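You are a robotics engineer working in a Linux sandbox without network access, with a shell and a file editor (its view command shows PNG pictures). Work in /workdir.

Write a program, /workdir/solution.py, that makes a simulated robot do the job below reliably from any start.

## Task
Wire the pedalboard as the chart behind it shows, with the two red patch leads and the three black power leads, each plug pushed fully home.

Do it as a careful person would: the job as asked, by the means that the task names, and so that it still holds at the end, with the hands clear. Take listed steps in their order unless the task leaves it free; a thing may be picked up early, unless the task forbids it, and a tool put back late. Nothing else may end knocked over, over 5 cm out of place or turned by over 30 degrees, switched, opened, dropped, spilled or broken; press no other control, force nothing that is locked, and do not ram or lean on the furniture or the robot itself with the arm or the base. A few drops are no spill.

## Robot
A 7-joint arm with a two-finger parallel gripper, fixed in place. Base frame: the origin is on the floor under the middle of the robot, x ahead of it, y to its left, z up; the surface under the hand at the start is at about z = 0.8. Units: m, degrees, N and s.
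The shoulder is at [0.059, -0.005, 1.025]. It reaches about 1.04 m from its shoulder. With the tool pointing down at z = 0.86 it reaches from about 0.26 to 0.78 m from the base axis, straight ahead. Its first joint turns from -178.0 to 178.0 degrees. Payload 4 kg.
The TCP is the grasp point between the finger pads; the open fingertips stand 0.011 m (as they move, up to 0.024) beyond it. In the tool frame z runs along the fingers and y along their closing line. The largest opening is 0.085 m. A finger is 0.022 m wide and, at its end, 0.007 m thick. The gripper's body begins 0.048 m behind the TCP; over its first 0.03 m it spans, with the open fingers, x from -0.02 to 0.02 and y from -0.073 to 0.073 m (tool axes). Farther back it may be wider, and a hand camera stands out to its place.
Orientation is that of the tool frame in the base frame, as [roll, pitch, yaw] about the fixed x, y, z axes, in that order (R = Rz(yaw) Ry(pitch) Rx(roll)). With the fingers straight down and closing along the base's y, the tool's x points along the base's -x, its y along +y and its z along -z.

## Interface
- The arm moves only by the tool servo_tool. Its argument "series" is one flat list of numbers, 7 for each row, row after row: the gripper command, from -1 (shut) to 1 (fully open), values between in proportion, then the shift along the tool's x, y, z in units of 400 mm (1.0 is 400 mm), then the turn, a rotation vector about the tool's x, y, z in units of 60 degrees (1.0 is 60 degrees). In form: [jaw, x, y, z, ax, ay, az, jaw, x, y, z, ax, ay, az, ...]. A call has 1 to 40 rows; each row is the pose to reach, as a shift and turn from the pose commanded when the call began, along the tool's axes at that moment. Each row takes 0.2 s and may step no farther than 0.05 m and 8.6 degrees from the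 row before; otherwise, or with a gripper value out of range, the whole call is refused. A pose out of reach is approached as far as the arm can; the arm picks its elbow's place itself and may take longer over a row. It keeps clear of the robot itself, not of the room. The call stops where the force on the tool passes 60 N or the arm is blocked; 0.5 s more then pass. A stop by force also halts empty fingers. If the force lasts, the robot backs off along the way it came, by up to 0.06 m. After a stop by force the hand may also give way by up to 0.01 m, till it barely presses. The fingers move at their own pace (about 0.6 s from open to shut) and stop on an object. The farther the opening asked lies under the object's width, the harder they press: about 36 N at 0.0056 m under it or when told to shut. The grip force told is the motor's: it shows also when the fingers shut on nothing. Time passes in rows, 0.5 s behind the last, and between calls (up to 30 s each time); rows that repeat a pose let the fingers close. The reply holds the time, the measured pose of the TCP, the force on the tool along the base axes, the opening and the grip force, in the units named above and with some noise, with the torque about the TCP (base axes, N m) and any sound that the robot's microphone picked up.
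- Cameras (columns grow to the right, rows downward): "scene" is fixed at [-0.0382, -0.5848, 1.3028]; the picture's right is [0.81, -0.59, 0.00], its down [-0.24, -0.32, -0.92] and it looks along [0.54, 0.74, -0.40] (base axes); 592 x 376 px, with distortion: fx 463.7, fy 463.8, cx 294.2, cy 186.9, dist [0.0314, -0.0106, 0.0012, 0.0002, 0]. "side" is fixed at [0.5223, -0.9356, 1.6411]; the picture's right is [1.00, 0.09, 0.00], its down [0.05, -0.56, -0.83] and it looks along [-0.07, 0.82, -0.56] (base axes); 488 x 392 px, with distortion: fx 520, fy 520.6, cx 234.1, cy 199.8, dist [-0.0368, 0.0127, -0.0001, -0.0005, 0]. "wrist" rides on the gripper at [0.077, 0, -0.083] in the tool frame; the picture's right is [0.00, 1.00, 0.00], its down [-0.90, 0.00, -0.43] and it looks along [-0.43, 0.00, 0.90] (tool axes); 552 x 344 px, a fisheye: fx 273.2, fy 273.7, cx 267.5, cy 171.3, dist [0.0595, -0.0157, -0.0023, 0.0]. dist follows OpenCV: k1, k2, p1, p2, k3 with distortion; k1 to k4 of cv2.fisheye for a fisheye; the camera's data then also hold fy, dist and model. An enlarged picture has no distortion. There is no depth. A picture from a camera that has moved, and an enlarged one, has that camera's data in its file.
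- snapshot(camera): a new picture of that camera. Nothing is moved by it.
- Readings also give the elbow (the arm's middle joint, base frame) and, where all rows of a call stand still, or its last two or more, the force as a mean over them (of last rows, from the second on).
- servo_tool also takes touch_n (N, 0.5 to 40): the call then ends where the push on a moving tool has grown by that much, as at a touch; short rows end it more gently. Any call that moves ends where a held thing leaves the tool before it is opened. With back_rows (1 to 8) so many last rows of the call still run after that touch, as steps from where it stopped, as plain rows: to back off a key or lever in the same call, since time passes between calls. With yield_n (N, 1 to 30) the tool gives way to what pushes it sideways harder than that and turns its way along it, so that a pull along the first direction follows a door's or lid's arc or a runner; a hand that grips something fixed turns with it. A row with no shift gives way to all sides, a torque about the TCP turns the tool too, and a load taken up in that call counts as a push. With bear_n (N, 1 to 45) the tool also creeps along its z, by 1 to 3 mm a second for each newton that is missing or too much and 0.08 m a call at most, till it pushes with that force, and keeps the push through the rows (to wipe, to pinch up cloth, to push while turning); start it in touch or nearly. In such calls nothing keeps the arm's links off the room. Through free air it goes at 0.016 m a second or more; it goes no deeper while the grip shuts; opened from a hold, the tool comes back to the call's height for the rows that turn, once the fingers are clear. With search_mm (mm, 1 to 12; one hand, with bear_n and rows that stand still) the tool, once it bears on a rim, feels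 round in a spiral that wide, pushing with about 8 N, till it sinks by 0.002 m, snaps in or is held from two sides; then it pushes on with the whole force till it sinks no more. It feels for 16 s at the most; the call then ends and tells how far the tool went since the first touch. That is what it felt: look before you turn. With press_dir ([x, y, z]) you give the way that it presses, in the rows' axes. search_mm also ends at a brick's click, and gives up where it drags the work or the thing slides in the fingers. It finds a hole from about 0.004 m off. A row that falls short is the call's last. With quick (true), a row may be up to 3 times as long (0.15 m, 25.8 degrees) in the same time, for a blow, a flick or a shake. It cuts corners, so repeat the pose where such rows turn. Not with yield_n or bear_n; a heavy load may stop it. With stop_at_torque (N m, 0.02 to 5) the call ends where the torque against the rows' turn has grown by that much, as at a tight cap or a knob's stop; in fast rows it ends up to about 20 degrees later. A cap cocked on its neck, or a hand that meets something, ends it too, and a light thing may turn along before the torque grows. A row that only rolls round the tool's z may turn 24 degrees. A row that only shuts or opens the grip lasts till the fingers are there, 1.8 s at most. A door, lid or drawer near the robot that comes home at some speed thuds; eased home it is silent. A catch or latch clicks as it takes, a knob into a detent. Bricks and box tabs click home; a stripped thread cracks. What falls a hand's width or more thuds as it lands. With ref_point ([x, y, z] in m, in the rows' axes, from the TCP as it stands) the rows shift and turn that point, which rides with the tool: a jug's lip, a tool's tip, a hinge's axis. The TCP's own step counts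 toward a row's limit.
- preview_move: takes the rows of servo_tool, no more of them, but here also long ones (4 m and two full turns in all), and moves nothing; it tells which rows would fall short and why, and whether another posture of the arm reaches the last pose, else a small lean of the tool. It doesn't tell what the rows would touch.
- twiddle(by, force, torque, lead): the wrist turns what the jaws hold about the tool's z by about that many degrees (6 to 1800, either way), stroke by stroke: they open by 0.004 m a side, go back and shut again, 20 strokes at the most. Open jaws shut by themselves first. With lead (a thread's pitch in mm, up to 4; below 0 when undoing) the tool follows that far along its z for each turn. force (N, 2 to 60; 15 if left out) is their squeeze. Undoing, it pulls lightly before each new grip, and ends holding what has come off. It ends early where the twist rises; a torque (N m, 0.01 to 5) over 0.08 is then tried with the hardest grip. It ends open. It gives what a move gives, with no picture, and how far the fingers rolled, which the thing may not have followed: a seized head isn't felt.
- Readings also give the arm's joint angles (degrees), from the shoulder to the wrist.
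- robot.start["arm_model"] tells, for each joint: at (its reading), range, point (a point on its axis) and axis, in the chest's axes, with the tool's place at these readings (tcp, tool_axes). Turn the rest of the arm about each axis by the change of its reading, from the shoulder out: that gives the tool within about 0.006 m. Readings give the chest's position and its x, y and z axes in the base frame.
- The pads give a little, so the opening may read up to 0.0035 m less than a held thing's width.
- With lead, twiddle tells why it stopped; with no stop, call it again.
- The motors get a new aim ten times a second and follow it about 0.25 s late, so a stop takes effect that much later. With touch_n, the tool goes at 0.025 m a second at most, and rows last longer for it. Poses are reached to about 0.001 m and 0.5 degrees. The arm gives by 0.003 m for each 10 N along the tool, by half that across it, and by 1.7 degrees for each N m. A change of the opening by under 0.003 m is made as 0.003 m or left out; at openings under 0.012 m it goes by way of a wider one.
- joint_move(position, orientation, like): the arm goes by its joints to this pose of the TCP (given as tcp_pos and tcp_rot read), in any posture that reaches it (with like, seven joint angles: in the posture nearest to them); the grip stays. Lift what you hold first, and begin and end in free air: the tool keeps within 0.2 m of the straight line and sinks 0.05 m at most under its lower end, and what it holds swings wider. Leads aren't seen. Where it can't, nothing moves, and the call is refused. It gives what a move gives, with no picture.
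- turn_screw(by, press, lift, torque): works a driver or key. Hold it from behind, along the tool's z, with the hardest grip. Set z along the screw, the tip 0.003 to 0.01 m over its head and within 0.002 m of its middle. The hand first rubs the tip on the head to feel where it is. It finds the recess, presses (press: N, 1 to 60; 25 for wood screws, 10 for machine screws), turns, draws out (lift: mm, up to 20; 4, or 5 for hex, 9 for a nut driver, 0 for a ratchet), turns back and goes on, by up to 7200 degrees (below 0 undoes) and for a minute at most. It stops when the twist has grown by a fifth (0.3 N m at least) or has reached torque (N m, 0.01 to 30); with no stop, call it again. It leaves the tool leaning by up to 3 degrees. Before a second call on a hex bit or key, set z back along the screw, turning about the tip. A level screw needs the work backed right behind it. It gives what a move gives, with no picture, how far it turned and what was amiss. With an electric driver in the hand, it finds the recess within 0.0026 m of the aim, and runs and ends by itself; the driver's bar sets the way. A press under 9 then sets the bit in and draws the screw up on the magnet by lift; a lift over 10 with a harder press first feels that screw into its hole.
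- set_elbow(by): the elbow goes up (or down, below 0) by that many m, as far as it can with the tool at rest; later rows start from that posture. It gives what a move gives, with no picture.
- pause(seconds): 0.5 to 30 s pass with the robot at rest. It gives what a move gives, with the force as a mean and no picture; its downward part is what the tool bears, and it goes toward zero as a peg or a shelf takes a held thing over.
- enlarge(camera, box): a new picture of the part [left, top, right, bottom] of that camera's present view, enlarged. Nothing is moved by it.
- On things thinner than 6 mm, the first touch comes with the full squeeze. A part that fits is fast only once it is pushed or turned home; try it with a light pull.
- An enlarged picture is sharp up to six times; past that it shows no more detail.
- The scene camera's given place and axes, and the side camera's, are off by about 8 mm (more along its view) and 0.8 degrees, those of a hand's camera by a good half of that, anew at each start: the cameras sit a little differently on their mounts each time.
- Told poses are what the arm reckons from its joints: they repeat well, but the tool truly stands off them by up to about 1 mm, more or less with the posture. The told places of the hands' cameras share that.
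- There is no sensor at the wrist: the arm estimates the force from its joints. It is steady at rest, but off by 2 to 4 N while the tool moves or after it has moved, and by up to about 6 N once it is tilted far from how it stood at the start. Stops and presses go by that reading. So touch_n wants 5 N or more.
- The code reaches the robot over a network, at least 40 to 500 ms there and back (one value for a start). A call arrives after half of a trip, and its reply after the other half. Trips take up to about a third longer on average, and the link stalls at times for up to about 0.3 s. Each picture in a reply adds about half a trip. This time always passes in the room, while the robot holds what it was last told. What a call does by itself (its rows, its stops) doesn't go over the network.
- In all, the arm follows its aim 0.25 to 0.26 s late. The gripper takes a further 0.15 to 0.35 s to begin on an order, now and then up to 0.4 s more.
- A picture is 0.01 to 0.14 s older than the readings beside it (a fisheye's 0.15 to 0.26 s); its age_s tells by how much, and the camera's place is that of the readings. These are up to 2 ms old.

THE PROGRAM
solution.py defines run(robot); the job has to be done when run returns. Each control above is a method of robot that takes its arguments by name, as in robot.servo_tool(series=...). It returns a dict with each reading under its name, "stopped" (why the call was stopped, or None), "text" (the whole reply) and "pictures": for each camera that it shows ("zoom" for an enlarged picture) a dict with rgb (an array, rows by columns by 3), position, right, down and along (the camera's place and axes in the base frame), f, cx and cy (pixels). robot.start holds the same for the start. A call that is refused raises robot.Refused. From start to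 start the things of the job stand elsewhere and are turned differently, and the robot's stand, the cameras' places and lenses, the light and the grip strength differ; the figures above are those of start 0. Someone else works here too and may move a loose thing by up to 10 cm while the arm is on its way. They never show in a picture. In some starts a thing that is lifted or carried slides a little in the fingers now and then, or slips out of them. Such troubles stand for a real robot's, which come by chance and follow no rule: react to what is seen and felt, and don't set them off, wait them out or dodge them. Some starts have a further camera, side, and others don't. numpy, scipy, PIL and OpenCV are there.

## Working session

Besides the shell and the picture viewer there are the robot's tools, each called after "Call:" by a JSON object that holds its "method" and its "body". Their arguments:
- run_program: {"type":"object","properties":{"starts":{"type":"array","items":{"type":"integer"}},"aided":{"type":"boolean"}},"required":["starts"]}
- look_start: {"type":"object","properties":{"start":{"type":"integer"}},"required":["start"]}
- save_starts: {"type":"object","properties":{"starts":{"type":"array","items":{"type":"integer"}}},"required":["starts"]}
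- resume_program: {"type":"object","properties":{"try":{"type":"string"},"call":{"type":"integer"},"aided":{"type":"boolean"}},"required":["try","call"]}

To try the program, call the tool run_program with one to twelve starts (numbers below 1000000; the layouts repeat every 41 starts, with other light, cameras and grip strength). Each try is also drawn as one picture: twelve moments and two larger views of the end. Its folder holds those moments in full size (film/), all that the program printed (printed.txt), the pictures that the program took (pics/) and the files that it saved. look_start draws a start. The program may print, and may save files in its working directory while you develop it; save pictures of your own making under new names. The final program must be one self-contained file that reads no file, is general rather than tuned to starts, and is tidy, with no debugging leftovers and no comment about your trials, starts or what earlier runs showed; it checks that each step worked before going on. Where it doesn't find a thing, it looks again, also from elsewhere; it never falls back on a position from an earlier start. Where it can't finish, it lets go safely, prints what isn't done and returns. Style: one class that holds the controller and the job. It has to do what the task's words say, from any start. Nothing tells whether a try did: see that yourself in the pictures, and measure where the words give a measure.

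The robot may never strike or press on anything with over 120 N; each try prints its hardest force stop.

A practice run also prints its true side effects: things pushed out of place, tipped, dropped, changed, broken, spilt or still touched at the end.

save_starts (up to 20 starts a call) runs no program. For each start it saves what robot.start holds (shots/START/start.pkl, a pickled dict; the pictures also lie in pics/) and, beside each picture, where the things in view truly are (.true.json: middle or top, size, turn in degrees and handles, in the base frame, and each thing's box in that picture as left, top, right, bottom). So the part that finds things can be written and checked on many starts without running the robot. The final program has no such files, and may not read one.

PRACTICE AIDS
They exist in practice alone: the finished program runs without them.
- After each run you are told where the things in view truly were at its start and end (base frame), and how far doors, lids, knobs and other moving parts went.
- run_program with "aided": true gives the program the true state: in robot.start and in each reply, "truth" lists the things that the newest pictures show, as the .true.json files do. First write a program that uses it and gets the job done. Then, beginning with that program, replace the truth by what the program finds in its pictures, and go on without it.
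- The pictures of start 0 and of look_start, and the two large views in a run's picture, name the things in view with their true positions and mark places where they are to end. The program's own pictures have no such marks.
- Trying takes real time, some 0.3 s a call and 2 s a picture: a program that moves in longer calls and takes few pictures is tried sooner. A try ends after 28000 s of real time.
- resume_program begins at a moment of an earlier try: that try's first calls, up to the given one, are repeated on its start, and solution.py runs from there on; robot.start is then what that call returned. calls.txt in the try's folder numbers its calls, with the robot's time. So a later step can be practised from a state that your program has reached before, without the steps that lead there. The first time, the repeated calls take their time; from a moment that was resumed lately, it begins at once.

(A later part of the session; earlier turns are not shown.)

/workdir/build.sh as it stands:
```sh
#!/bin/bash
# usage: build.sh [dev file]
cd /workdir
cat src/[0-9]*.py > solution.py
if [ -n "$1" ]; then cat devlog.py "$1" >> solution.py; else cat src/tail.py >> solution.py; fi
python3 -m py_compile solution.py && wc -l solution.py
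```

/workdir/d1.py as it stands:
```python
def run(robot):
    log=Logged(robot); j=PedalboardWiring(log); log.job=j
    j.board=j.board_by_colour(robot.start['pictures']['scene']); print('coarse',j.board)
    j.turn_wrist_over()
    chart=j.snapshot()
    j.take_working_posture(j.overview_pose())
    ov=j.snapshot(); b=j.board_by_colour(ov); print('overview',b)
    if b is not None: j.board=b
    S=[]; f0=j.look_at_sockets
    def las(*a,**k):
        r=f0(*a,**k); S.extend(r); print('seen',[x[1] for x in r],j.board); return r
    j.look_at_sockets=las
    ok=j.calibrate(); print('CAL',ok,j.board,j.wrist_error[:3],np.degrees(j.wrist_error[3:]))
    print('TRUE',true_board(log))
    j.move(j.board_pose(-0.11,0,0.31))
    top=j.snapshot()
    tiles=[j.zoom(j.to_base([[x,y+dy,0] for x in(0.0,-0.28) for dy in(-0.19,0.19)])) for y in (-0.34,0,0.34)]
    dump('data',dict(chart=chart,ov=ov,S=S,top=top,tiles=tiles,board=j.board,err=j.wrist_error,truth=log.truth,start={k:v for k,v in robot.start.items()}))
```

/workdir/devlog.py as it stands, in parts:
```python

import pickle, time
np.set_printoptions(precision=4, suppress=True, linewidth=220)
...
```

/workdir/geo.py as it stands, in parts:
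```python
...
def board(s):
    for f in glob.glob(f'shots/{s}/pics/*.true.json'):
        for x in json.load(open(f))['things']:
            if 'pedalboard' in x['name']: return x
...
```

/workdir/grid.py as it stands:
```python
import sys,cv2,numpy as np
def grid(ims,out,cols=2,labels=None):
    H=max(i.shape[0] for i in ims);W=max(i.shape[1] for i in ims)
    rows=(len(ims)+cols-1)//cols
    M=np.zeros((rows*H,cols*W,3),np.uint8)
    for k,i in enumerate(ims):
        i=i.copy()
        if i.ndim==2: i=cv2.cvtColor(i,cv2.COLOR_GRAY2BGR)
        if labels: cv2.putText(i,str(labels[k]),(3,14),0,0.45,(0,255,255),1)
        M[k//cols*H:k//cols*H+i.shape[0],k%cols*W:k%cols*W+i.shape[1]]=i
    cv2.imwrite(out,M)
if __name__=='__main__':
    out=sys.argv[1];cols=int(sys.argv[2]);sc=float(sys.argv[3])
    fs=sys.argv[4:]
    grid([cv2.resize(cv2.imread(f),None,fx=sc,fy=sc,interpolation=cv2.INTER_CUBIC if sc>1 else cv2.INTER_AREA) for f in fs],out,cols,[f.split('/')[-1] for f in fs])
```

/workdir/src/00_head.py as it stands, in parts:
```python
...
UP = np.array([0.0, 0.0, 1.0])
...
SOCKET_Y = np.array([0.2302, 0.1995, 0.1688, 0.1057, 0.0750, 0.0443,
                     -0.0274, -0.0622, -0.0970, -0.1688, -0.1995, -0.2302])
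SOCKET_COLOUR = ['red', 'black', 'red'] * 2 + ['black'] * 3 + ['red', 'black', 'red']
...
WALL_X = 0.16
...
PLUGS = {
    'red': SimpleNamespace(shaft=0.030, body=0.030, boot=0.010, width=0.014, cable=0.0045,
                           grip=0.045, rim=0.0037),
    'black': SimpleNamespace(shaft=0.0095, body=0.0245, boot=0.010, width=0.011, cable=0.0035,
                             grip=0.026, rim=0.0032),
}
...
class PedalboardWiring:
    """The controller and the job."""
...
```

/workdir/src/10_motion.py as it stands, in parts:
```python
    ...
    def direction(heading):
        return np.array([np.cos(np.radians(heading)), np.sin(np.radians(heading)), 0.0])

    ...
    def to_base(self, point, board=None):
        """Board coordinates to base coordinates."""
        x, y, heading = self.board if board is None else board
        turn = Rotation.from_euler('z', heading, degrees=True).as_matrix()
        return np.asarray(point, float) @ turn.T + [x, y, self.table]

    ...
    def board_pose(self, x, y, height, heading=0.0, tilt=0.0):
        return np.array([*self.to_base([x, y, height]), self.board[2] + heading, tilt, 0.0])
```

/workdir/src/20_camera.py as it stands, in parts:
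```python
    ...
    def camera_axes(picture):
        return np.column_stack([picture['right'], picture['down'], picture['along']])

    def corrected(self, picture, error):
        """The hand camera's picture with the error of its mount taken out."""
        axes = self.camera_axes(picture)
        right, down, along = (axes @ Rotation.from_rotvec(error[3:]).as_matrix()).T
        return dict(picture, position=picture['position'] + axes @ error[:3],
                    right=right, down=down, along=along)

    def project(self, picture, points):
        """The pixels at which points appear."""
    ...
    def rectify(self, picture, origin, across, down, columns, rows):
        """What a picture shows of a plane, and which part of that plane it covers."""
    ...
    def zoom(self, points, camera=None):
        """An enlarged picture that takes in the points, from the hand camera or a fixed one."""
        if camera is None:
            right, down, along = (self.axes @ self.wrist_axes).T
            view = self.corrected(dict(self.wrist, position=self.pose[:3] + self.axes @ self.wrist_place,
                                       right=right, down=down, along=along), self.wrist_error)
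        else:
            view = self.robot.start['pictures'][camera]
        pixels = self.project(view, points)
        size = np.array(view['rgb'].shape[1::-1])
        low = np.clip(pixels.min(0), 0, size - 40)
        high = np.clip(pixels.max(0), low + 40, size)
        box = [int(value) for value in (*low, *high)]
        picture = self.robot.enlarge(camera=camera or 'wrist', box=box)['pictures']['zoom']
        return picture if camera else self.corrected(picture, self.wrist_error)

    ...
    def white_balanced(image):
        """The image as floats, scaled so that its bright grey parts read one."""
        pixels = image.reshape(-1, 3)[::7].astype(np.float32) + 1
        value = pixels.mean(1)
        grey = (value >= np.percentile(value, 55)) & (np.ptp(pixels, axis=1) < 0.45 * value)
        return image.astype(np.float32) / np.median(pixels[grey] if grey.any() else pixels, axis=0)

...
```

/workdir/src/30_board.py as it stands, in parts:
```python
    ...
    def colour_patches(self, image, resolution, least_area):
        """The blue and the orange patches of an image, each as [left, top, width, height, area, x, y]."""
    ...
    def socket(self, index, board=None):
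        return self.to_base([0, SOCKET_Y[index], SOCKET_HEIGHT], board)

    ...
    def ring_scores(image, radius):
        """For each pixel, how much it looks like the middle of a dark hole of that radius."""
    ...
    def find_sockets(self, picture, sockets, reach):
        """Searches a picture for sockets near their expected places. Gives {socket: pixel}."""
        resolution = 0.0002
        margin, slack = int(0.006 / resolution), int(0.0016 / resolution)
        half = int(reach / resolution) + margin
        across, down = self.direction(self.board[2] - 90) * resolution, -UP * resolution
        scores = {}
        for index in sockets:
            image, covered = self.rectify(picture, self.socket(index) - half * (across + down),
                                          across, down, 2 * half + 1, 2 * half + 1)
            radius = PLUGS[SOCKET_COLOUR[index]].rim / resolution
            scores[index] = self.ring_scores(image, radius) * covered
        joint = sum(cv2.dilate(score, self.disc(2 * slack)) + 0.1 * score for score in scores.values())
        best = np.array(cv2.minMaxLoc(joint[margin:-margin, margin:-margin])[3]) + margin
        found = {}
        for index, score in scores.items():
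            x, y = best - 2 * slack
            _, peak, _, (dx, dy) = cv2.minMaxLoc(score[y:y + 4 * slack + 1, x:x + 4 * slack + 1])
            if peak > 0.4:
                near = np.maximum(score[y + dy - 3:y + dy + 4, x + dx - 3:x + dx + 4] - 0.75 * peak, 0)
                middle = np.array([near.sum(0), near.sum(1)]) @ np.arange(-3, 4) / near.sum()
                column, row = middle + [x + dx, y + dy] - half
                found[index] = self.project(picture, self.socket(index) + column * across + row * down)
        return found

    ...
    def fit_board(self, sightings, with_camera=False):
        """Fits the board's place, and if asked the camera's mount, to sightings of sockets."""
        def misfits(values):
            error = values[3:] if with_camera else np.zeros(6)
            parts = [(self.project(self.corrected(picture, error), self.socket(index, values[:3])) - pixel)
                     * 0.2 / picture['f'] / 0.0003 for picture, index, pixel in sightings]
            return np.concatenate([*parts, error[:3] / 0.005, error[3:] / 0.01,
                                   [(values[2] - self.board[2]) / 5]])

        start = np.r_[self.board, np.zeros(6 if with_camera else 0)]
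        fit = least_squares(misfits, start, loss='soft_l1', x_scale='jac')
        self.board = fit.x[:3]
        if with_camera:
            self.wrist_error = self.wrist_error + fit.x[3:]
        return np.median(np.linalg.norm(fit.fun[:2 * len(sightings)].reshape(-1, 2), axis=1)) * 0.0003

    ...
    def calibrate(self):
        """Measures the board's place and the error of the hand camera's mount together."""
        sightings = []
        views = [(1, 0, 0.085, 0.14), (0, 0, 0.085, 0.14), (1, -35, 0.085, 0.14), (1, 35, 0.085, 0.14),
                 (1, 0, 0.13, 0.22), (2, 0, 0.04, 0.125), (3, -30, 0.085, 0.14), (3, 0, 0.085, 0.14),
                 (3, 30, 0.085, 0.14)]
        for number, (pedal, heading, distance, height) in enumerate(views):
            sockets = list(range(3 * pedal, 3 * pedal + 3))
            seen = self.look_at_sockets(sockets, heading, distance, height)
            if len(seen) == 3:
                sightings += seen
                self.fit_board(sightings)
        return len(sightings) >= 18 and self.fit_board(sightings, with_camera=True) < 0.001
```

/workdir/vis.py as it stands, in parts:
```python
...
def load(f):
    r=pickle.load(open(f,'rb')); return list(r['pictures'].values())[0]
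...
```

View /workdir/tmp/a.png

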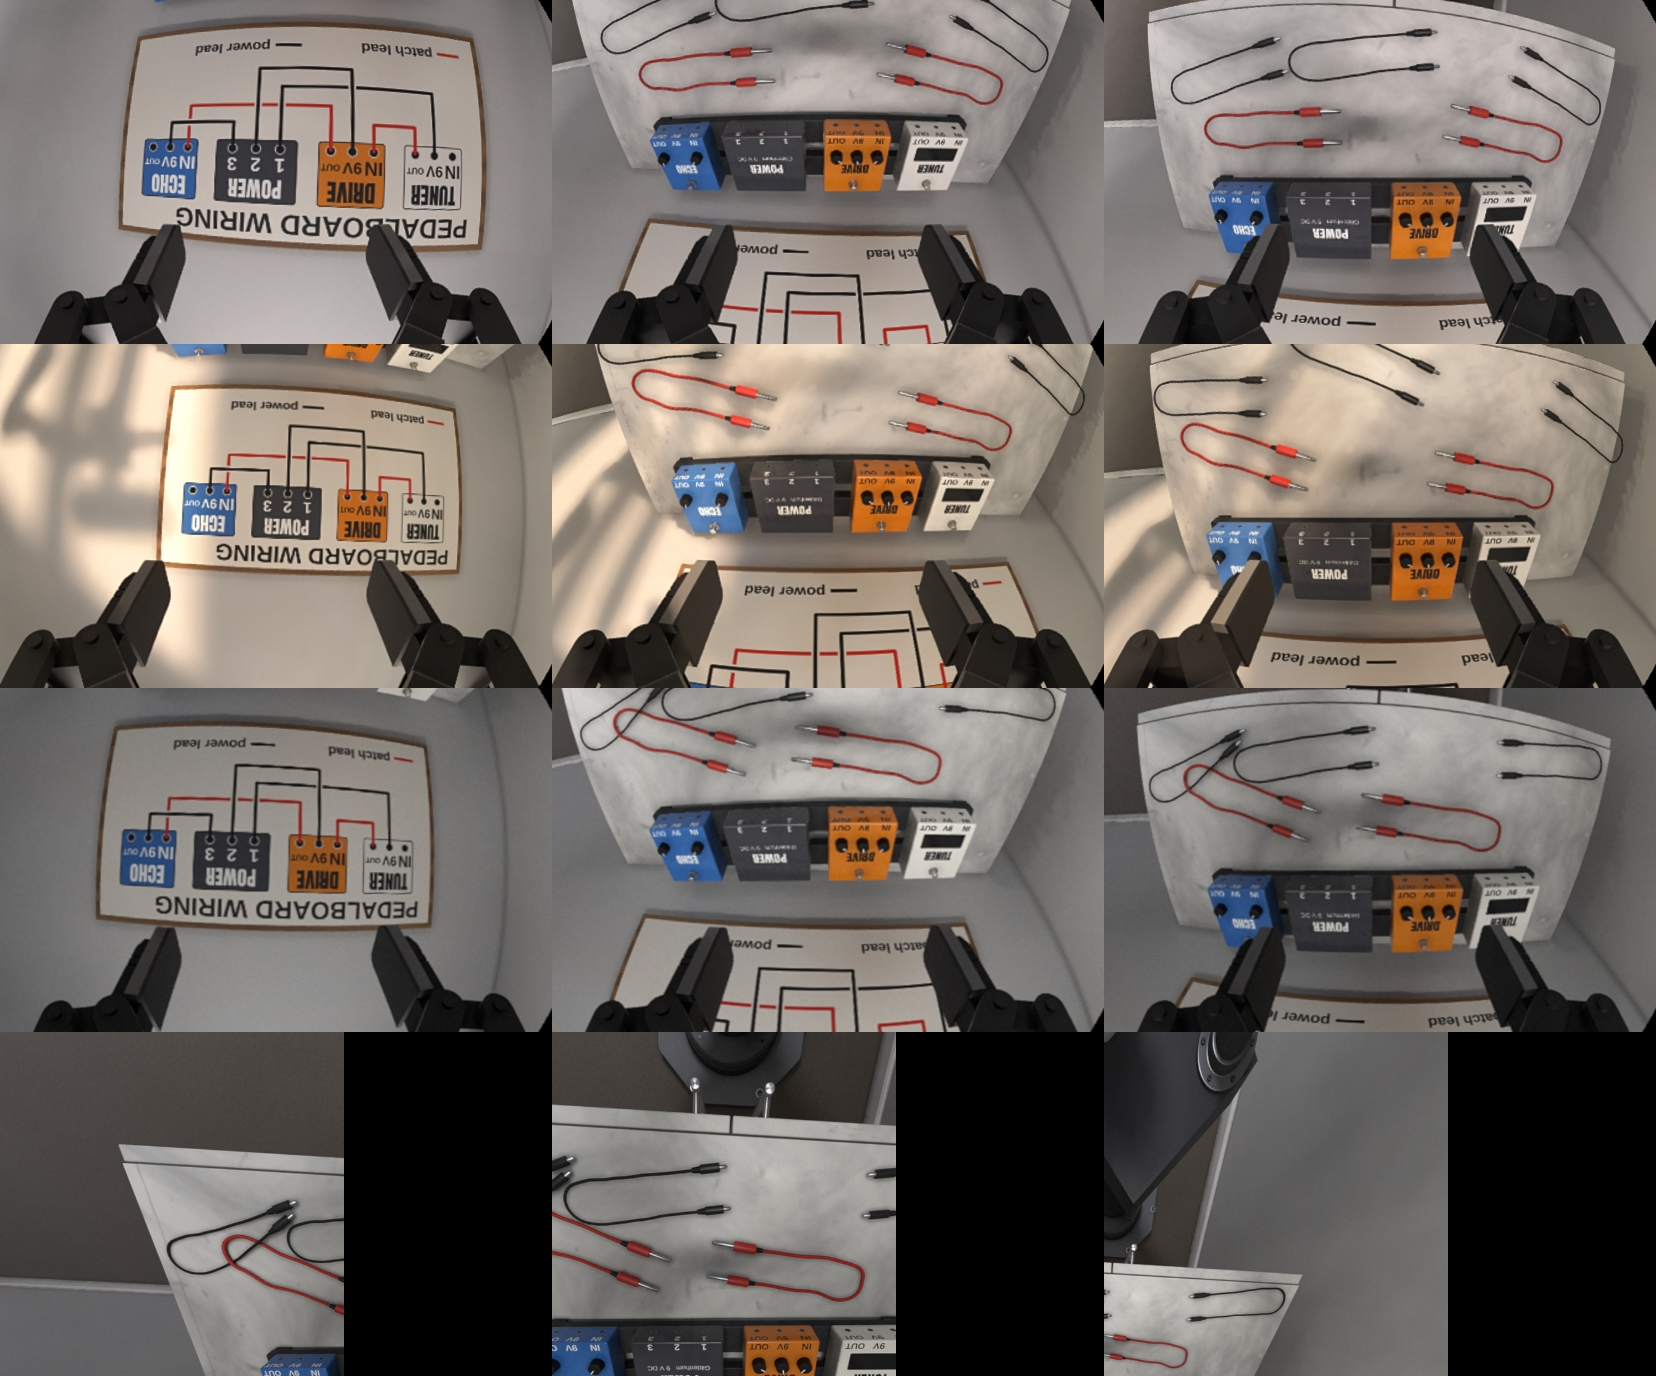

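```bash
cd /workdir; cat > off.py <<'E'
import sys,pickle,json,glob,types,numpy as np,cv2
src=''.join(open(f).read() for f in sorted(glob.glob('/workdir/src/[0-9]*.py')))
M=types.ModuleType('sol'); exec(compile(src,'/workdir/tmp/sol.py','exec'),M.__dict__); open('/workdir/tmp/sol.py','w').write(src)
from grid import grid
np.set_printoptions(precision=4,suppress=True,linewidth=200)
def job(start,board=None,err=None):
    r=types.SimpleNamespace(start=start); j=M.PedalboardWiring(r); j.board=board
    if err is not None: j.wrist_error=err
    return j
def pic(path):
    d=json.load(open(path+'.json')); d={k:(np.array(v) if isinstance(v,list) else v) for k,v in d.items()}
    d['rgb']=cv2.imread(path+'.png')[:,:,::-1].copy(); return d
E
cat runs/012_start37/pics/015_zoom.json; python3 - <<'E'
from off import *
ims=[]
for s,ns in ((37,(10,12,17,22,30)),(24,(10,12,17,22,30)),(1,(10,12,17,22,30))):
  d=pickle.load(open(f'runs/012_start{s}/data.pkl','rb')); j=job(d['start'],d['board'],d['err'])
  fs=sorted(glob.glob(f'runs/012_start{s}/pics/*zoom.png'))
  for k,ped in ((0,1),(1,0),(3,1),(5,2),(8,3)):
    p=j.corrected(pic(fs[k][:-4]),d['err'])
    r=0.0002;a=j.direction(j.board[2]-90)*r;dn=-M.UP*r
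    im,_=j.rectify(p,j.socket(ped*3+1)-250*a-50*dn,a,dn,500,100)
    sc=[j.ring_scores(im,M.PLUGS[M.SOCKET_COLOUR[ped*3+i]].rim/r)[:,i*167:i*167+167].max() for i in range(3)]
    im=np.clip(im*1.5,0,255).astype(np.uint8)[:,:,::-1].copy(); cv2.putText(im,str(np.round(sc,2)),(5,95),0,0.4,(0,255,0)); ims.append(im)
grid([ims[k+5*i] for k in range(5) for i in range(3)],'tmp/a.png',3)
E
```

```text
{"position": [0.2364, 0.4778, 1.0233], "right": [-0.2371, 0.9714, 0.0053], "down": [0.8787, 0.2122, 0.4274], "along": [0.4141, 0.106, -0.904], "f": 1130.1, "cx": 257.2, "cy": -89.6, "age_s": 0.194}
```

View /workdir/tmp/a.png

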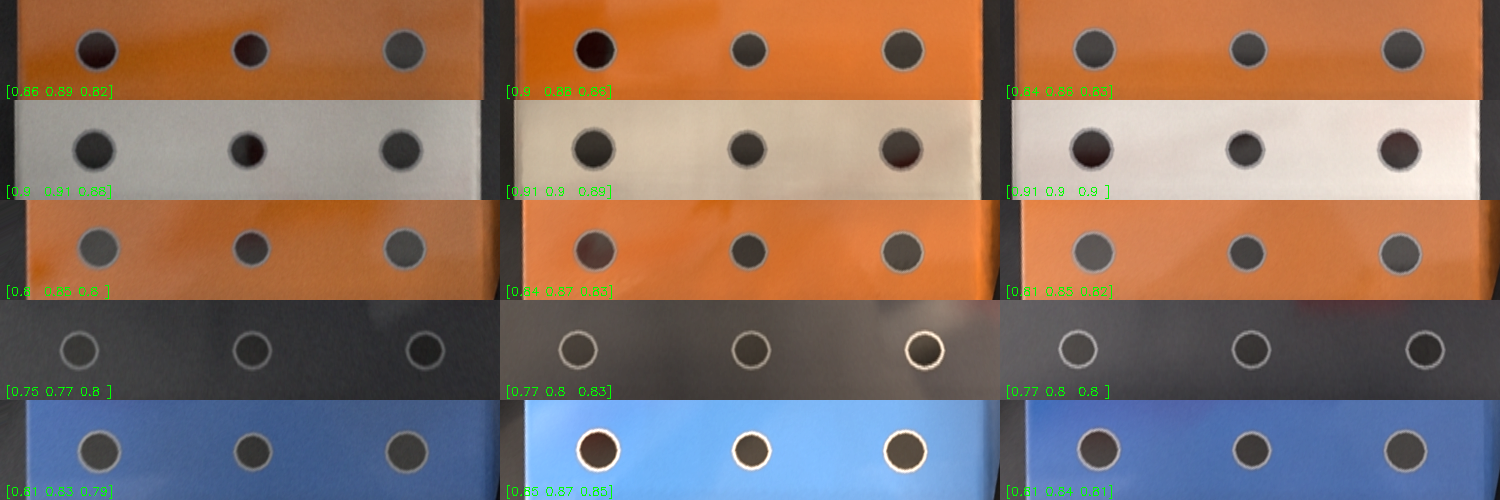

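```bash
cd /workdir; python3 - <<'E'
import re
def sub(f,a,b):
    s=open(f).read(); assert a in s,a; open(f,'w').write(s.replace(a,b))
f='src/20_camera.py'
sub(f,'''        axes = self.camera_axes(picture)
        right, down, along = (axes @ Rotation.from_rotvec(error[3:]).as_matrix()).T
        return dict(picture, position=picture['position'] + axes @ error[:3],
                    right=right, down=down, along=along)
''','''        told = picture.get('told', picture)
        axes = self.camera_axes(told)
        right, down, along = (axes @ Rotation.from_rotvec(error[3:]).as_matrix()).T
        return dict(told, told=told, position=told['position'] + axes @ error[:3],
                    right=right, down=down, along=along)
''')
sub(f,'''        pixels = self.project(view, points)
        size = np.array(view['rgb'].shape[1::-1])
        low = np.clip(pixels.min(0), 0, size - 40)
        high = np.clip(pixels.max(0), low + 40, size)
        box = [int(value) for value in (*low, *high)]
''','''        axes = self.camera_axes(view)
        local = (np.asarray(points, float) - view['position']) @ axes
        slopes = local[:, :2] / np.maximum(local[:, 2:], 0.01)
        middle, half = (slopes.min(0) + slopes.max(0)) / 2, np.ptp(slopes, axis=0).max() / 2
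        # The box is squared up round its middle, so a flat one through the middle is enough.
        (left, row), (right, other_row) = self.project(view, view['position'] + np.array(
            [[middle[0] - half, middle[1], 1], [middle[0] + half, middle[1], 1]]) @ axes.T)
        height, width = view['rgb'].shape[:2]
        left, row = np.clip(left, 0, width - 40), np.clip((row + other_row) / 2, 10, height - 10)
        box = [int(value) for value in (left, row - 10, np.clip(right, left + 40, width), row + 10)]
''')
f='src/30_board.py'
sub(f,'''            scores[index] = self.ring_scores(image, radius) * covered
''','''            scales = (0.93, 1.0, 1.07) if reach > 0.01 else (1.0,)
            scores[index] = np.max([self.ring_scores(image, radius * scale) for scale in scales], 0) * covered
''')
sub(f,"int(0.0016 / resolution)","int(0.002 / resolution)")
sub(f,"margin, slack = int(0.006 / resolution)","margin, slack = int(0.0065 / resolution)")
sub(f,'''            error = values[3:] if with_camera else np.zeros(6)
''','''            error = values[3:] if with_camera else self.wrist_error
''')
sub(f,"start = np.r_[self.board, np.zeros(6 if with_camera else 0)]","start = np.r_[self.board, self.wrist_error if with_camera else []]")
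sub(f,"self.wrist_error = self.wrist_error + fit.x[3:]","self.wrist_error = fit.x[3:]")
sub(f,'''        for number, (pedal, heading, distance, height) in enumerate(views):''','''        for pedal, heading, distance, height in views:''')
sub(f,'''                self.fit_board(sightings)
''','''                self.fit_board(sightings, with_camera=True)
''')
f='devlog.py'
s=open(f).read()
s=s.replace("import pickle, time","import pickle, time, builtins\nLOG=open('log.txt','w')\ndef say(*a): builtins.print(*a); print(*a)\ndef print(*a): builtins.print(*a,file=LOG,flush=True)")
open(f,'w').write(s)
f='d1.py'
sub(f,"print('CAL'","say('CAL'")
sub(f,"j.board_pose(-0.11,0,0.31)","j.board_pose(-0.12,0,0.31,tilt=4)")
sub(f,"for x in(0.0,-0.28) for dy in(-0.19,0.19)])) for y in (-0.34,0,0.34)]","for x in(0.0,-0.3) for dy in(-0.17,0.17)])) for y in (-0.33,0,0.33)]")
E
./build.sh d1.py
```

```text
443 solution.py
```

Call:
{"method": "run_program", "body": {"starts": [5,7,16,17,23,26,28,35], "aided": true}}

```text
start 5: the program ran to its end; ended at 50 s after 28 calls; force stops 0; side effects: none; picture: runs/013_start5/film.png
truly, at the start (base frame, m): red patch lead middle [0.276, 0.64, 0.803]; patch plug middle [0.322, 0.53, 0.807], turned 134.0 degrees; patch plug middle [0.361, 0.557, 0.807], turned -156.0 degrees; red patch lead middle [0.538, 0.42, 0.803]; patch plug middle [0.418, 0.424, 0.807], turned -120.0 degrees; patch plug middle [0.429, 0.471, 0.807], turned -128.0 degrees; black power lead middle [0.125, 0.622, 0.802]; power plug middle [0.196, 0.536, 0.805], turned 60.0 degrees; power plug middle [0.226, 0.574, 0.805], turned -144.0 degrees; black power lead middle [0.327, 0.351, 0.802]; power plug middle [0.251, 0.433, 0.805], turned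 71.0 degrees; power plug middle [0.292, 0.457, 0.805], turned 42.0 degrees; black power lead middle [0.593, 0.185, 0.802]; power plug middle [0.497, 0.242, 0.805], turned -142.0 degrees; power plug middle [0.53, 0.277, 0.805], turned 69.0 degrees
truly, at the end (base frame, m): red patch lead middle [0.276, 0.64, 0.803]; patch plug middle [0.322, 0.53, 0.807], turned 134.0 degrees; patch plug middle [0.361, 0.557, 0.807], turned -156.0 degrees; red patch lead middle [0.538, 0.42, 0.803]; patch plug middle [0.418, 0.424, 0.807], turned -120.0 degrees; patch plug middle [0.429, 0.471, 0.807], turned -128.0 degrees; black power lead middle [0.125, 0.622, 0.802]; power plug middle [0.196, 0.536, 0.805], turned 60.0 degrees; power plug middle [0.226, 0.574, 0.805], turned -144.0 degrees; black power lead middle [0.327, 0.351, 0.802]; power plug middle [0.251, 0.433, 0.805], turned 71.0 degrees; power plug middle [0.292, 0.457, 0.805], turned 42.0 degrees; black power lead middle [0.593, 0.185, 0.802]; power plug middle [0.497, 0.242, 0.805], turned -142.0 degrees; power plug middle [0.53, 0.277, 0.805], turned 69.0 degrees; pedalboard middle [0.51, 0.568, 0.845], turned -45.0 degrees
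CAL True [ 0.4683  0.5244 44.4869] [ 0.0005 -0.0001 -0.0024] [-0.0982 -0.0336  0.4556]

start 7: the program ran to its end; ended at 41 s after 28 calls; force stops 0; side effects: none; picture: runs/013_start7/film.png
truly, at the start (base frame, m): red patch lead middle [0.341, 0.458, 0.803]; patch plug middle [0.374, 0.343, 0.807], turned 30.0 degrees; patch plug middle [0.416, 0.365, 0.807], turned -161.0 degrees; red patch lead middle [0.544, 0.098, 0.803]; patch plug middle [0.484, 0.203, 0.807], turned 176.0 degrees; patch plug middle [0.53, 0.215, 0.807], turned 48.0 degrees; black power lead middle [0.165, 0.5, 0.802]; power plug middle [0.172, 0.389, 0.805], turned -176.0 degrees; power plug middle [0.218, 0.402, 0.805], turned 141.0 degrees; black power lead middle [0.429, 0.128, 0.802]; power plug middle [0.373, 0.224, 0.805], turned -173.0 degrees; power plug middle [0.419, 0.239, 0.805], turned 31.0 degrees; black power lead middle [0.524, 0.008, 0.802]; power plug middle [0.456, 0.097, 0.806], turned -16.0 degrees; power plug middle [0.499, 0.118, 0.805], turned 30.0 degrees; pedalboard middle [0.532, 0.396, 0.845], turned -44.0 degrees
truly, at the end (base frame, m): red patch lead middle [0.341, 0.458, 0.803]; patch plug middle [0.374, 0.343, 0.807], turned 30.0 degrees; patch plug middle [0.416, 0.365, 0.807], turned -161.0 degrees; red patch lead middle [0.544, 0.098, 0.803]; patch plug middle [0.484, 0.203, 0.807], turned 176.0 degrees; patch plug middle [0.53, 0.215, 0.807], turned 48.0 degrees; black power lead middle [0.165, 0.5, 0.802]; power plug middle [0.172, 0.389, 0.805], turned -176.0 degrees; power plug middle [0.218, 0.402, 0.805], turned 141.0 degrees; black power lead middle [0.429, 0.128, 0.802]; power plug middle [0.373, 0.224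, 0.805], turned -173.0 degrees; power plug middle [0.419, 0.239, 0.805], turned 31.0 degrees; black power lead middle [0.524, 0.008, 0.802]; power plug middle [0.456, 0.097, 0.806], turned -16.0 degrees; power plug middle [0.499, 0.118, 0.805], turned 30.0 degrees; pedalboard middle [0.532, 0.396, 0.845], turned -44.0 degrees
CAL True [ 0.4903  0.3538 45.9328] [-0.004  -0.0029  0.0006] [-0.744  -0.0195 -0.1836]

start 16: the program ran to its end; ended at 46 s after 28 calls; force stops 0; side effects: none; picture: runs/013_start16/film.png
truly, at the start (base frame, m): red patch lead middle [0.219, 0.621, 0.804]; patch plug middle [0.255, 0.508, 0.807], turned 34.0 degrees; patch plug middle [0.298, 0.532, 0.807], turned 30.0 degrees; red patch lead middle [0.493, 0.291, 0.806]; patch plug middle [0.401, 0.37, 0.807], turned -153.0 degrees; patch plug middle [0.44, 0.397, 0.807], turned 46.0 degrees; black power lead middle [0.053, 0.65, 0.802]; power plug middle [0.107, 0.552, 0.805], turned 47.0 degrees; power plug middle [0.143, 0.583, 0.805], turned -143.0 degrees; black power lead middle [0.342, 0.355, 0.802]; power plug middle [0.236, 0.391, 0.805], turned -130.0 degrees; power plug middle [0.261, 0.432, 0.805], turned 84.0 degrees; black power lead middle [0.568, 0.244, 0.802]; power plug middle [0.459, 0.271, 0.805], turned -154.0 degrees; power plug middle [0.48, 0.314, 0.805], turned 84.0 degrees
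truly, at the end (base frame, m): red patch lead middle [0.219, 0.621, 0.804]; patch plug middle [0.255, 0.508, 0.807], turned 34.0 degrees; patch plug middle [0.298, 0.532, 0.807], turned 30.0 degrees; red patch lead middle [0.493, 0.291, 0.806]; patch plug middle [0.401, 0.37, 0.807], turned -153.0 degrees; patch plug middle [0.44, 0.397, 0.807], turned 46.0 degrees; black power lead middle [0.053, 0.65, 0.802]; power plug middle [0.107, 0.552, 0.805], turned 47.0 degrees; power plug middle [0.143, 0.583, 0.805], turned -143.0 degrees; black power lead middle [0.342, 0.355, 0.802]; power plug middle [0.236, 0.391, 0.805], turned -130.0 degrees; power plug middle [0.261, 0.432, 0.805], turned 84.0 degrees; black power lead middle [0.568, 0.244, 0.802]; power plug middle [0.459, 0.271, 0.805], turned -154.0 degrees; power plug middle [0.48, 0.314, 0.805], turned 84.0 degrees; pedalboard middle [0.46, 0.532, 0.845], turned -42.0 degrees
CAL True [ 0.421   0.488  47.6782] [ 0.0003 -0.0015 -0.002 ] [0.3257 0.3748 0.342 ]

start 17: the program ran to its end; ended at 42 s after 28 calls; force stops 0; side effects: none; picture: runs/013_start17/film.png
truly, at the start (base frame, m): red patch lead middle [0.453, 0.158, 0.804]; patch plug middle [0.442, 0.038, 0.807], turned -176.0 degrees; patch plug middle [0.489, 0.046, 0.807], turned -173.0 degrees; red patch lead middle [0.443, -0.18, 0.803]; patch plug middle [0.454, -0.061, 0.807], turned 147.0 degrees; patch plug middle [0.5, -0.075, 0.807], turned 141.0 degrees; black power lead middle [0.444, 0.238, 0.802]; power plug middle [0.421, 0.128, 0.805], turned 169.0 degrees; power plug middle [0.469, 0.129, 0.805], turned 24.0 degrees; black power lead middle [0.4, -0.042, 0.802]; power plug middle [0.342, 0.052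, 0.805], turned -166.0 degrees; power plug middle [0.386, 0.069, 0.805], turned 33.0 degrees; black power lead middle [0.358, -0.372, 0.802]; power plug middle [0.333, -0.263, 0.805], turned 168.0 degrees; power plug middle [0.381, -0.263, 0.805], turned 16.0 degrees
truly, at the end (base frame, m): red patch lead middle [0.453, 0.158, 0.804]; patch plug middle [0.442, 0.038, 0.807], turned -176.0 degrees; patch plug middle [0.489, 0.046, 0.807], turned -173.0 degrees; red patch lead middle [0.443, -0.18, 0.803]; patch plug middle [0.454, -0.061, 0.807], turned 147.0 degrees; patch plug middle [0.5, -0.075, 0.807], turned 141.0 degrees; black power lead middle [0.444, 0.238, 0.802]; power plug middle [0.421, 0.128, 0.805], turned 169.0 degrees; power plug middle [0.469, 0.129, 0.805], turned 24.0 degrees; black power lead middle [0.4, -0.042, 0.802]; power plug middle [0.342, 0.052, 0.805], turned -166.0 degrees; power plug middle [0.386, 0.069, 0.805], turned 33.0 degrees; black power lead middle [0.358, -0.372, 0.802]; power plug middle [0.333, -0.263, 0.805], turned 168.0 degrees; power plug middle [0.381, -0.263, 0.805], turned 16.0 degrees; pedalboard middle [0.603, -0.078, 0.845], turned -88.0 degrees
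CAL True [ 0.5432 -0.0799  1.7937] [0.001  0.0055 0.0029] [-0.0244 -0.5815  0.0496]

start 23: the program ran to its end; ended at 43 s after 28 calls; force stops 0; side effects: none; picture: runs/013_start23/film.png
truly, at the start (base frame, m): red patch lead middle [0.501, 0.213, 0.803]; patch plug middle [0.458, 0.102, 0.807], turned 90.0 degrees; patch plug middle [0.505, 0.094, 0.807], turned 160.0 degrees; red patch lead middle [0.42, -0.109, 0.803]; patch plug middle [0.467, 0.001, 0.807], turned 131.0 degrees; patch plug middle [0.506, -0.026, 0.807], turned 128.0 degrees; black power lead middle [0.411, 0.301, 0.802]; power plug middle [0.378, 0.194, 0.805], turned 38.0 degrees; power plug middle [0.426, 0.19, 0.805], turned 170.0 degrees; black power lead middle [0.412, -0.147, 0.805]; power plug middle [0.341, -0.061, 0.805], turned -171.0 degrees; power plug middle [0.385, -0.043, 0.805], turned 95.0 degrees; black power lead middle [0.404, -0.335, 0.802]; power plug middle [0.356, -0.234, 0.805], turned -177.0 degrees; power plug middle [0.403, -0.223, 0.805], turned 26.0 degrees; pedalboard middle [0.614, -0.06, 0.845], turned -90.0 degrees
truly, at the end (base frame, m): red patch lead middle [0.501, 0.213, 0.803]; patch plug middle [0.458, 0.102, 0.807], turned 90.0 degrees; patch plug middle [0.505, 0.094, 0.807], turned 160.0 degrees; red patch lead middle [0.42, -0.109, 0.803]; patch plug middle [0.467, 0.001, 0.807], turned 131.0 degrees; patch plug middle [0.506, -0.026, 0.807], turned 128.0 degrees; black power lead middle [0.411, 0.301, 0.802]; power plug middle [0.378, 0.194, 0.805], turned 38.0 degrees; power plug middle [0.426, 0.19, 0.805], turned 170.0 degrees; black power lead middle [0.412, -0.147, 0.805]; power plug middle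 [0.341, -0.061, 0.805], turned -171.0 degrees; power plug middle [0.385, -0.043, 0.805], turned 95.0 degrees; black power lead middle [0.404, -0.335, 0.802]; power plug middle [0.356, -0.234, 0.805], turned -177.0 degrees; power plug middle [0.403, -0.223, 0.805], turned 26.0 degrees; pedalboard middle [0.614, -0.06, 0.845], turned -90.0 degrees
CAL True [ 0.553  -0.0616  0.1816] [ 0.0052 -0.003   0.0032] [ 0.1629 -0.5978  0.294 ]

start 26: the program ran to its end; ended at 43 s after 28 calls; force stops 0; side effects: none; picture: runs/013_start26/film.png
truly, at the start (base frame, m): red patch lead middle [0.307, 0.477, 0.803]; patch plug middle [0.344, 0.364, 0.807], turned 129.0 degrees; patch plug middle [0.385, 0.387, 0.807], turned -161.0 degrees; red patch lead middle [0.508, 0.124, 0.804]; patch plug middle [0.461, 0.234, 0.807], turned 11.0 degrees; patch plug middle [0.508, 0.244, 0.807], turned 11.0 degrees; black power lead middle [0.189, 0.434, 0.802]; power plug middle [0.246, 0.338, 0.805], turned -148.0 degrees; power plug middle [0.281, 0.371, 0.805], turned 138.0 degrees; black power lead middle [0.424, 0.18, 0.802]; power plug middle [0.366, 0.245, 0.805], turned -134.0 degrees; power plug middle [0.394, 0.284, 0.805], turned 85.0 degrees; black power lead middle [0.569, 0.063, 0.803]; power plug middle [0.471, 0.114, 0.808], turned 54.0 degrees; power plug middle [0.494, 0.146, 0.806], turned -131.0 degrees; pedalboard middle [0.522, 0.415, 0.845], turned -44.0 degrees
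truly, at the end (base frame, m): red patch lead middle [0.307, 0.477, 0.803]; patch plug middle [0.344, 0.364, 0.807], turned 129.0 degrees; patch plug middle [0.385, 0.387, 0.807], turned -161.0 degrees; red patch lead middle [0.508, 0.124, 0.804]; patch plug middle [0.461, 0.234, 0.807], turned 11.0 degrees; patch plug middle [0.508, 0.244, 0.807], turned 11.0 degrees; black power lead middle [0.189, 0.434, 0.802]; power plug middle [0.246, 0.338, 0.805], turned -148.0 degrees; power plug middle [0.281, 0.371, 0.805], turned 138.0 degrees; black power lead middle [0.424, 0.18, 0.802]; power plug middle [0.366, 0.245, 0.805], turned -134.0 degrees; power plug middle [0.394, 0.284, 0.805], turned 85.0 degrees; black power lead middle [0.569, 0.063, 0.803]; power plug middle [0.471, 0.114, 0.808], turned 54.0 degrees; power plug middle [0.494, 0.146, 0.806], turned -131.0 degrees; pedalboard middle [0.522, 0.415, 0.845], turned -44.0 degrees
CAL True [ 0.4802  0.3717 45.5557] [ 0.0044 -0.002   0.009 ] [ 0.1242  0.0323 -0.4143]

start 28: the program ran to its end; ended at 46 s after 28 calls; force stops 0; side effects: none; picture: runs/013_start28/film.png
truly, at the start (base frame, m): red patch lead middle [0.351, 0.526, 0.803]; patch plug middle [0.411, 0.423, 0.807], turned 141.0 degrees; patch plug middle [0.447, 0.455, 0.807], turned -149.0 degrees; red patch lead middle [0.613, 0.303, 0.803]; patch plug middle [0.498, 0.336, 0.807], turned -134.0 degrees; patch plug middle [0.52, 0.378, 0.807], turned -142.0 degrees; black power lead middle [0.139, 0.581, 0.802]; power plug middle [0.197, 0.486, 0.805], turned -148.0 degrees; power plug middle [0.232, 0.519, 0.805], turned 64.0 degrees; black power lead middle [0.383, 0.444, 0.802]; power plug middle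 [0.295, 0.513, 0.805], turned -151.0 degrees; power plug middle [0.332, 0.543, 0.805], turned 52.0 degrees; black power lead middle [0.54, 0.178, 0.802]; power plug middle [0.446, 0.239, 0.805], turned -144.0 degrees; power plug middle [0.48, 0.273, 0.805], turned 67.0 degrees
truly, at the end (base frame, m): red patch lead middle [0.351, 0.526, 0.803]; patch plug middle [0.411, 0.423, 0.807], turned 141.0 degrees; patch plug middle [0.447, 0.455, 0.807], turned -149.0 degrees; red patch lead middle [0.613, 0.303, 0.803]; patch plug middle [0.498, 0.336, 0.807], turned -134.0 degrees; patch plug middle [0.52, 0.378, 0.807], turned -142.0 degrees; black power lead middle [0.139, 0.581, 0.802]; power plug middle [0.197, 0.486, 0.805], turned -148.0 degrees; power plug middle [0.232, 0.519, 0.805], turned 64.0 degrees; black power lead middle [0.383, 0.444, 0.802]; power plug middle [0.295, 0.513, 0.805], turned -151.0 degrees; power plug middle [0.332, 0.543, 0.805], turned 52.0 degrees; black power lead middle [0.54, 0.178, 0.802]; power plug middle [0.446, 0.239, 0.805], turned -144.0 degrees; power plug middle [0.48, 0.273, 0.805], turned 67.0 degrees; pedalboard middle [0.534, 0.531, 0.845], turned -43.0 degrees
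CAL True [ 0.4924  0.4855 47.4135] [0.0001 0.0011 0.0027] [-0.0587 -0.4947 -0.076 ]

start 35: the program ran to its end; ended at 47 s after 28 calls; force stops 0; side effects: none; picture: runs/013_start35/film.png
truly, at the start (base frame, m): red patch lead middle [0.412, 0.199, 0.803]; patch plug middle [0.455, 0.088, 0.807], turned 131.0 degrees; patch plug middle [0.495, 0.114, 0.807], turned -159.0 degrees; red patch lead middle [0.416, -0.134, 0.804]; patch plug middle [0.442, -0.017, 0.807], turned -23.0 degrees; patch plug middle [0.486, -0.037, 0.807], turned -22.0 degrees; black power lead middle [0.41, 0.395, 0.802]; power plug middle [0.379, 0.287, 0.805], turned 25.0 degrees; power plug middle [0.426, 0.284, 0.805], turned 166.0 degrees; black power lead middle [0.384, -0.019, 0.802]; power plug middle [0.341, 0.078, 0.805], turned -166.0 degrees; power plug middle [0.386, 0.095, 0.805], turned 43.0 degrees; black power lead middle [0.409, -0.25, 0.804]; power plug middle [0.364, -0.146, 0.807], turned -20.0 degrees; power plug middle [0.414, -0.14, 0.807], turned -84.0 degrees; pedalboard middle [0.606, 0.093, 0.845], turned -91.0 degrees
truly, at the end (base frame, m): red patch lead middle [0.412, 0.199, 0.803]; patch plug middle [0.455, 0.088, 0.807], turned 131.0 degrees; patch plug middle [0.495, 0.114, 0.807], turned -159.0 degrees; red patch lead middle [0.416, -0.134, 0.804]; patch plug middle [0.442, -0.017, 0.807], turned -23.0 degrees; patch plug middle [0.486, -0.037, 0.807], turned -22.0 degrees; black power lead middle [0.41, 0.395, 0.802]; power plug middle [0.379, 0.287, 0.805], turned 25.0 degrees; power plug middle [0.426, 0.284, 0.805], turned 166.0 degrees; black power lead middle [0.384, -0.019, 0.802]; power plug middle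 [0.341, 0.078, 0.805], turned -166.0 degrees; power plug middle [0.386, 0.095, 0.805], turned 43.0 degrees; black power lead middle [0.409, -0.25, 0.804]; power plug middle [0.364, -0.146, 0.807], turned -20.0 degrees; power plug middle [0.414, -0.14, 0.807], turned -84.0 degrees; pedalboard middle [0.606, 0.093, 0.845], turned -91.0 degrees
CAL True [ 0.5443  0.0936 -1.1245] [-0.0041 -0.0036  0.0051] [-0.1168 -0.2674 -0.1301]
```

```bash
cd /workdir; cat > src/40_chart.py <<'E'
    # ------------------------------------------------------------------ the chart

    def read_chart(self, picture):
        """The leads that the chart shows, as (colour, socket, socket), or None if they don't add up."""
        resolution = 0.0015
        image, covered = self.rectify(dict(picture, rgb=self.white_balanced(picture['rgb'])),
                                      self.to_base([WALL_X, 0.55, 0.55]),
                                      self.direction(self.board[2] - 90) * resolution,
                                      -UP * resolution, 734, 300)
        blues, oranges = self.colour_patches(image * covered[..., None], resolution, 0.004)
        paper = cv2.morphologyEx(cv2.GaussianBlur(image, (0, 0), 1), cv2.MORPH_CLOSE, np.ones((11, 11)))
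        shade = image / (paper + 1e-3)
        for blue in blues:
            for orange in oranges:
                if blue[5] - orange[5] > 2 * orange[2] and abs(blue[6] - orange[6]) < orange[3] / 3:
                    leads = self.follow_chart_lines(shade, orange, blue)
                    if sorted(lead[0] for lead in leads) == ['black'] * 3 + ['red'] * 2:
                        return leads
        return None

    @staticmethod
    def follow_chart_lines(shade, orange, blue):
        """Follows the line under each socket of the chart down to its corner and pairs the corners."""
        ink = (shade[..., 1] < 0.68).astype(np.uint8)
        upright = cv2.morphologyEx(ink, cv2.MORPH_OPEN, np.ones((7, 1)))
        thick_ink = cv2.dilate(ink, np.ones((7, 1)))
        feet = [np.array([box[0] + box[2] / 2, box[1] + box[3]]) for box in (orange, blue)]
        corners = {}
        for index, y in enumerate(SOCKET_Y):
            share = (SOCKET_Y[4] - y) / (SOCKET_Y[4] - SOCKET_Y[10])
            column, top = (feet[0] + share * (feet[1] - feet[0]) + [0, 5]).astype(int)
            if not 8 <= column < ink.shape[1] - 8:
                return []
            line, gap, reach = [], 0, 7
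            for row in range(top, len(ink)):
                hits = np.flatnonzero(upright[row, column - reach:column + reach + 1])
                if len(hits):
                    column, gap, reach = column - reach + int(hits.mean() + 0.5), 0, 2
                    line.append((row, column))
                elif (gap := gap + 1) > 12:
                    break
            if len(line) >= 6 and line[0][0] < top + 8:
                red, green, _ = np.median(shade[tuple(np.transpose(line))], axis=0)
                corners[index] = ('red' if red > green + 0.2 else 'black', np.array(line[-1]) - [1, 0])
        leads = []
        for first, second in combinations(corners, 2):
            (colour, start), (other_colour, end) = corners[first], corners[second]
            along = np.linspace(start, end, 100).round().astype(int)
            if (colour == other_colour == SOCKET_COLOUR[first] == SOCKET_COLOUR[second]
                    and abs(start[0] - end[0]) < 4 + 0.05 * abs(start[1] - end[1])
                    and thick_ink[tuple(along.T)].mean() > 0.8):
                leads.append((colour, first, second))
        ends = sorted(index for lead in leads for index in lead[1:])
        return leads if ends == sorted(corners) else []

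E
cat > t_chart.py <<'E'
from off import *
for f in sorted(glob.glob('runs/01[23]*/data.pkl')):
    d=pickle.load(open(f,'rb')); j=job(d['start'],d['board'],d['err'])
    print(f,j.read_chart(j.corrected(d['chart'],d['err'])),'| scene',j.read_chart(d['start']['pictures']['scene']) is not None)
E
python3 t_chart.py
cat > t_mos.py <<'E'
from off import *
ims=[]
for f in sorted(glob.glob('runs/013*/data.pkl'))[:6]:
    d=pickle.load(open(f,'rb')); j=job(d['start'],d['board'],d['err'])
    r=0.0007; out=np.zeros((540,1500,3),np.uint8)
    print([(t['f'],t['cx'],t['cy']) for t in d['tiles']])
    for t in [d['top'],d['tiles'][0],d['tiles'][2],d['tiles'][1]]:
        im,c=j.rectify(t,j.to_base([0.01,0.525,0.005]),j.direction(j.board[2]-90)*r,-j.direction(j.board[2])*r,1500,540)
        out[c]=im[c]
    ims.append(cv2.resize(out[:,:,::-1],None,fx=0.6,fy=0.6,interpolation=cv2.INTER_AREA))
grid(ims,'tmp/a.png',2)
E
python3 t_mos.py
```

```text
runs/012_start1/data.pkl [('black', 1, 6), ('red', 2, 3), ('black', 4, 7), ('red', 5, 9), ('black', 8, 10)] | scene True
runs/012_start24/data.pkl [('black', 1, 6), ('red', 2, 3), ('black', 4, 7), ('red', 5, 9), ('black', 8, 10)] | scene True
runs/012_start37/data.pkl [('black', 1, 6), ('red', 2, 3), ('black', 4, 7), ('red', 5, 9), ('black', 8, 10)] | scene False
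runs/013_start16/data.pkl [('black', 1, 6), ('red', 2, 3), ('black', 4, 7), ('red', 5, 9), ('black', 8, 10)] | scene False
runs/013_start17/data.pkl [('black', 1, 6), ('red', 2, 3), ('black', 4, 7), ('red', 5, 9), ('black', 8, 10)] | scene False
runs/013_start23/data.pkl [('black', 1, 6), ('red', 2, 3), ('black', 4, 7), ('red', 5, 9), ('black', 8, 10)] | scene False
runs/013_start26/data.pkl [('black', 1, 6), ('red', 2, 3), ('black', 4, 7), ('red', 5, 9), ('black', 8, 10)] | scene True
runs/013_start28/data.pkl [('black', 1, 6), ('red', 2, 3), ('black', 4, 7), ('red', 5, 9), ('black', 8, 10)] | scene True
runs/013_start35/data.pkl [('black', 1, 6), ('red', 2, 3), ('black', 4, 7), ('red', 5, 9), ('black', 8, 10)] | scene False
runs/013_start5/data.pkl [('black', 1, 6), ('red', 2, 3), ('black', 4, 7), ('red', 5, 9), ('black', 8, 10)] | scene False
runs/013_start7/data.pkl [('black', 1, 6), ('red', 2, 3), ('black', 4, 7), ('red', 5, 9), ('black', 8, 10)] | scene True
[(489.9, 730.7, 512.4), (469.1, 286.4, 496.8), (403.0, -137.6, 486.0)]
[(476.5, 718.8, 523.7), (461.4, 272.3, 507.4), (405.0, -147.4, 499.0)]
[(485.4, 725.1, 512.6), (459.1, 278.1, 493.9), (408.3, -148.1, 491.3)]
[(489.9, 735.4, 523.2), (448.8, 281.6, 491.8), (407.7, -144.2, 486.2)]
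[(480.9, 721.9, 518.3), (461.5, 273.5, 499.1), (407.7, -148.0, 493.4)]
[(480.1, 719.5, 515.2), (458.8, 266.5, 494.3), (412.7, -152.8, 489.0)]
```

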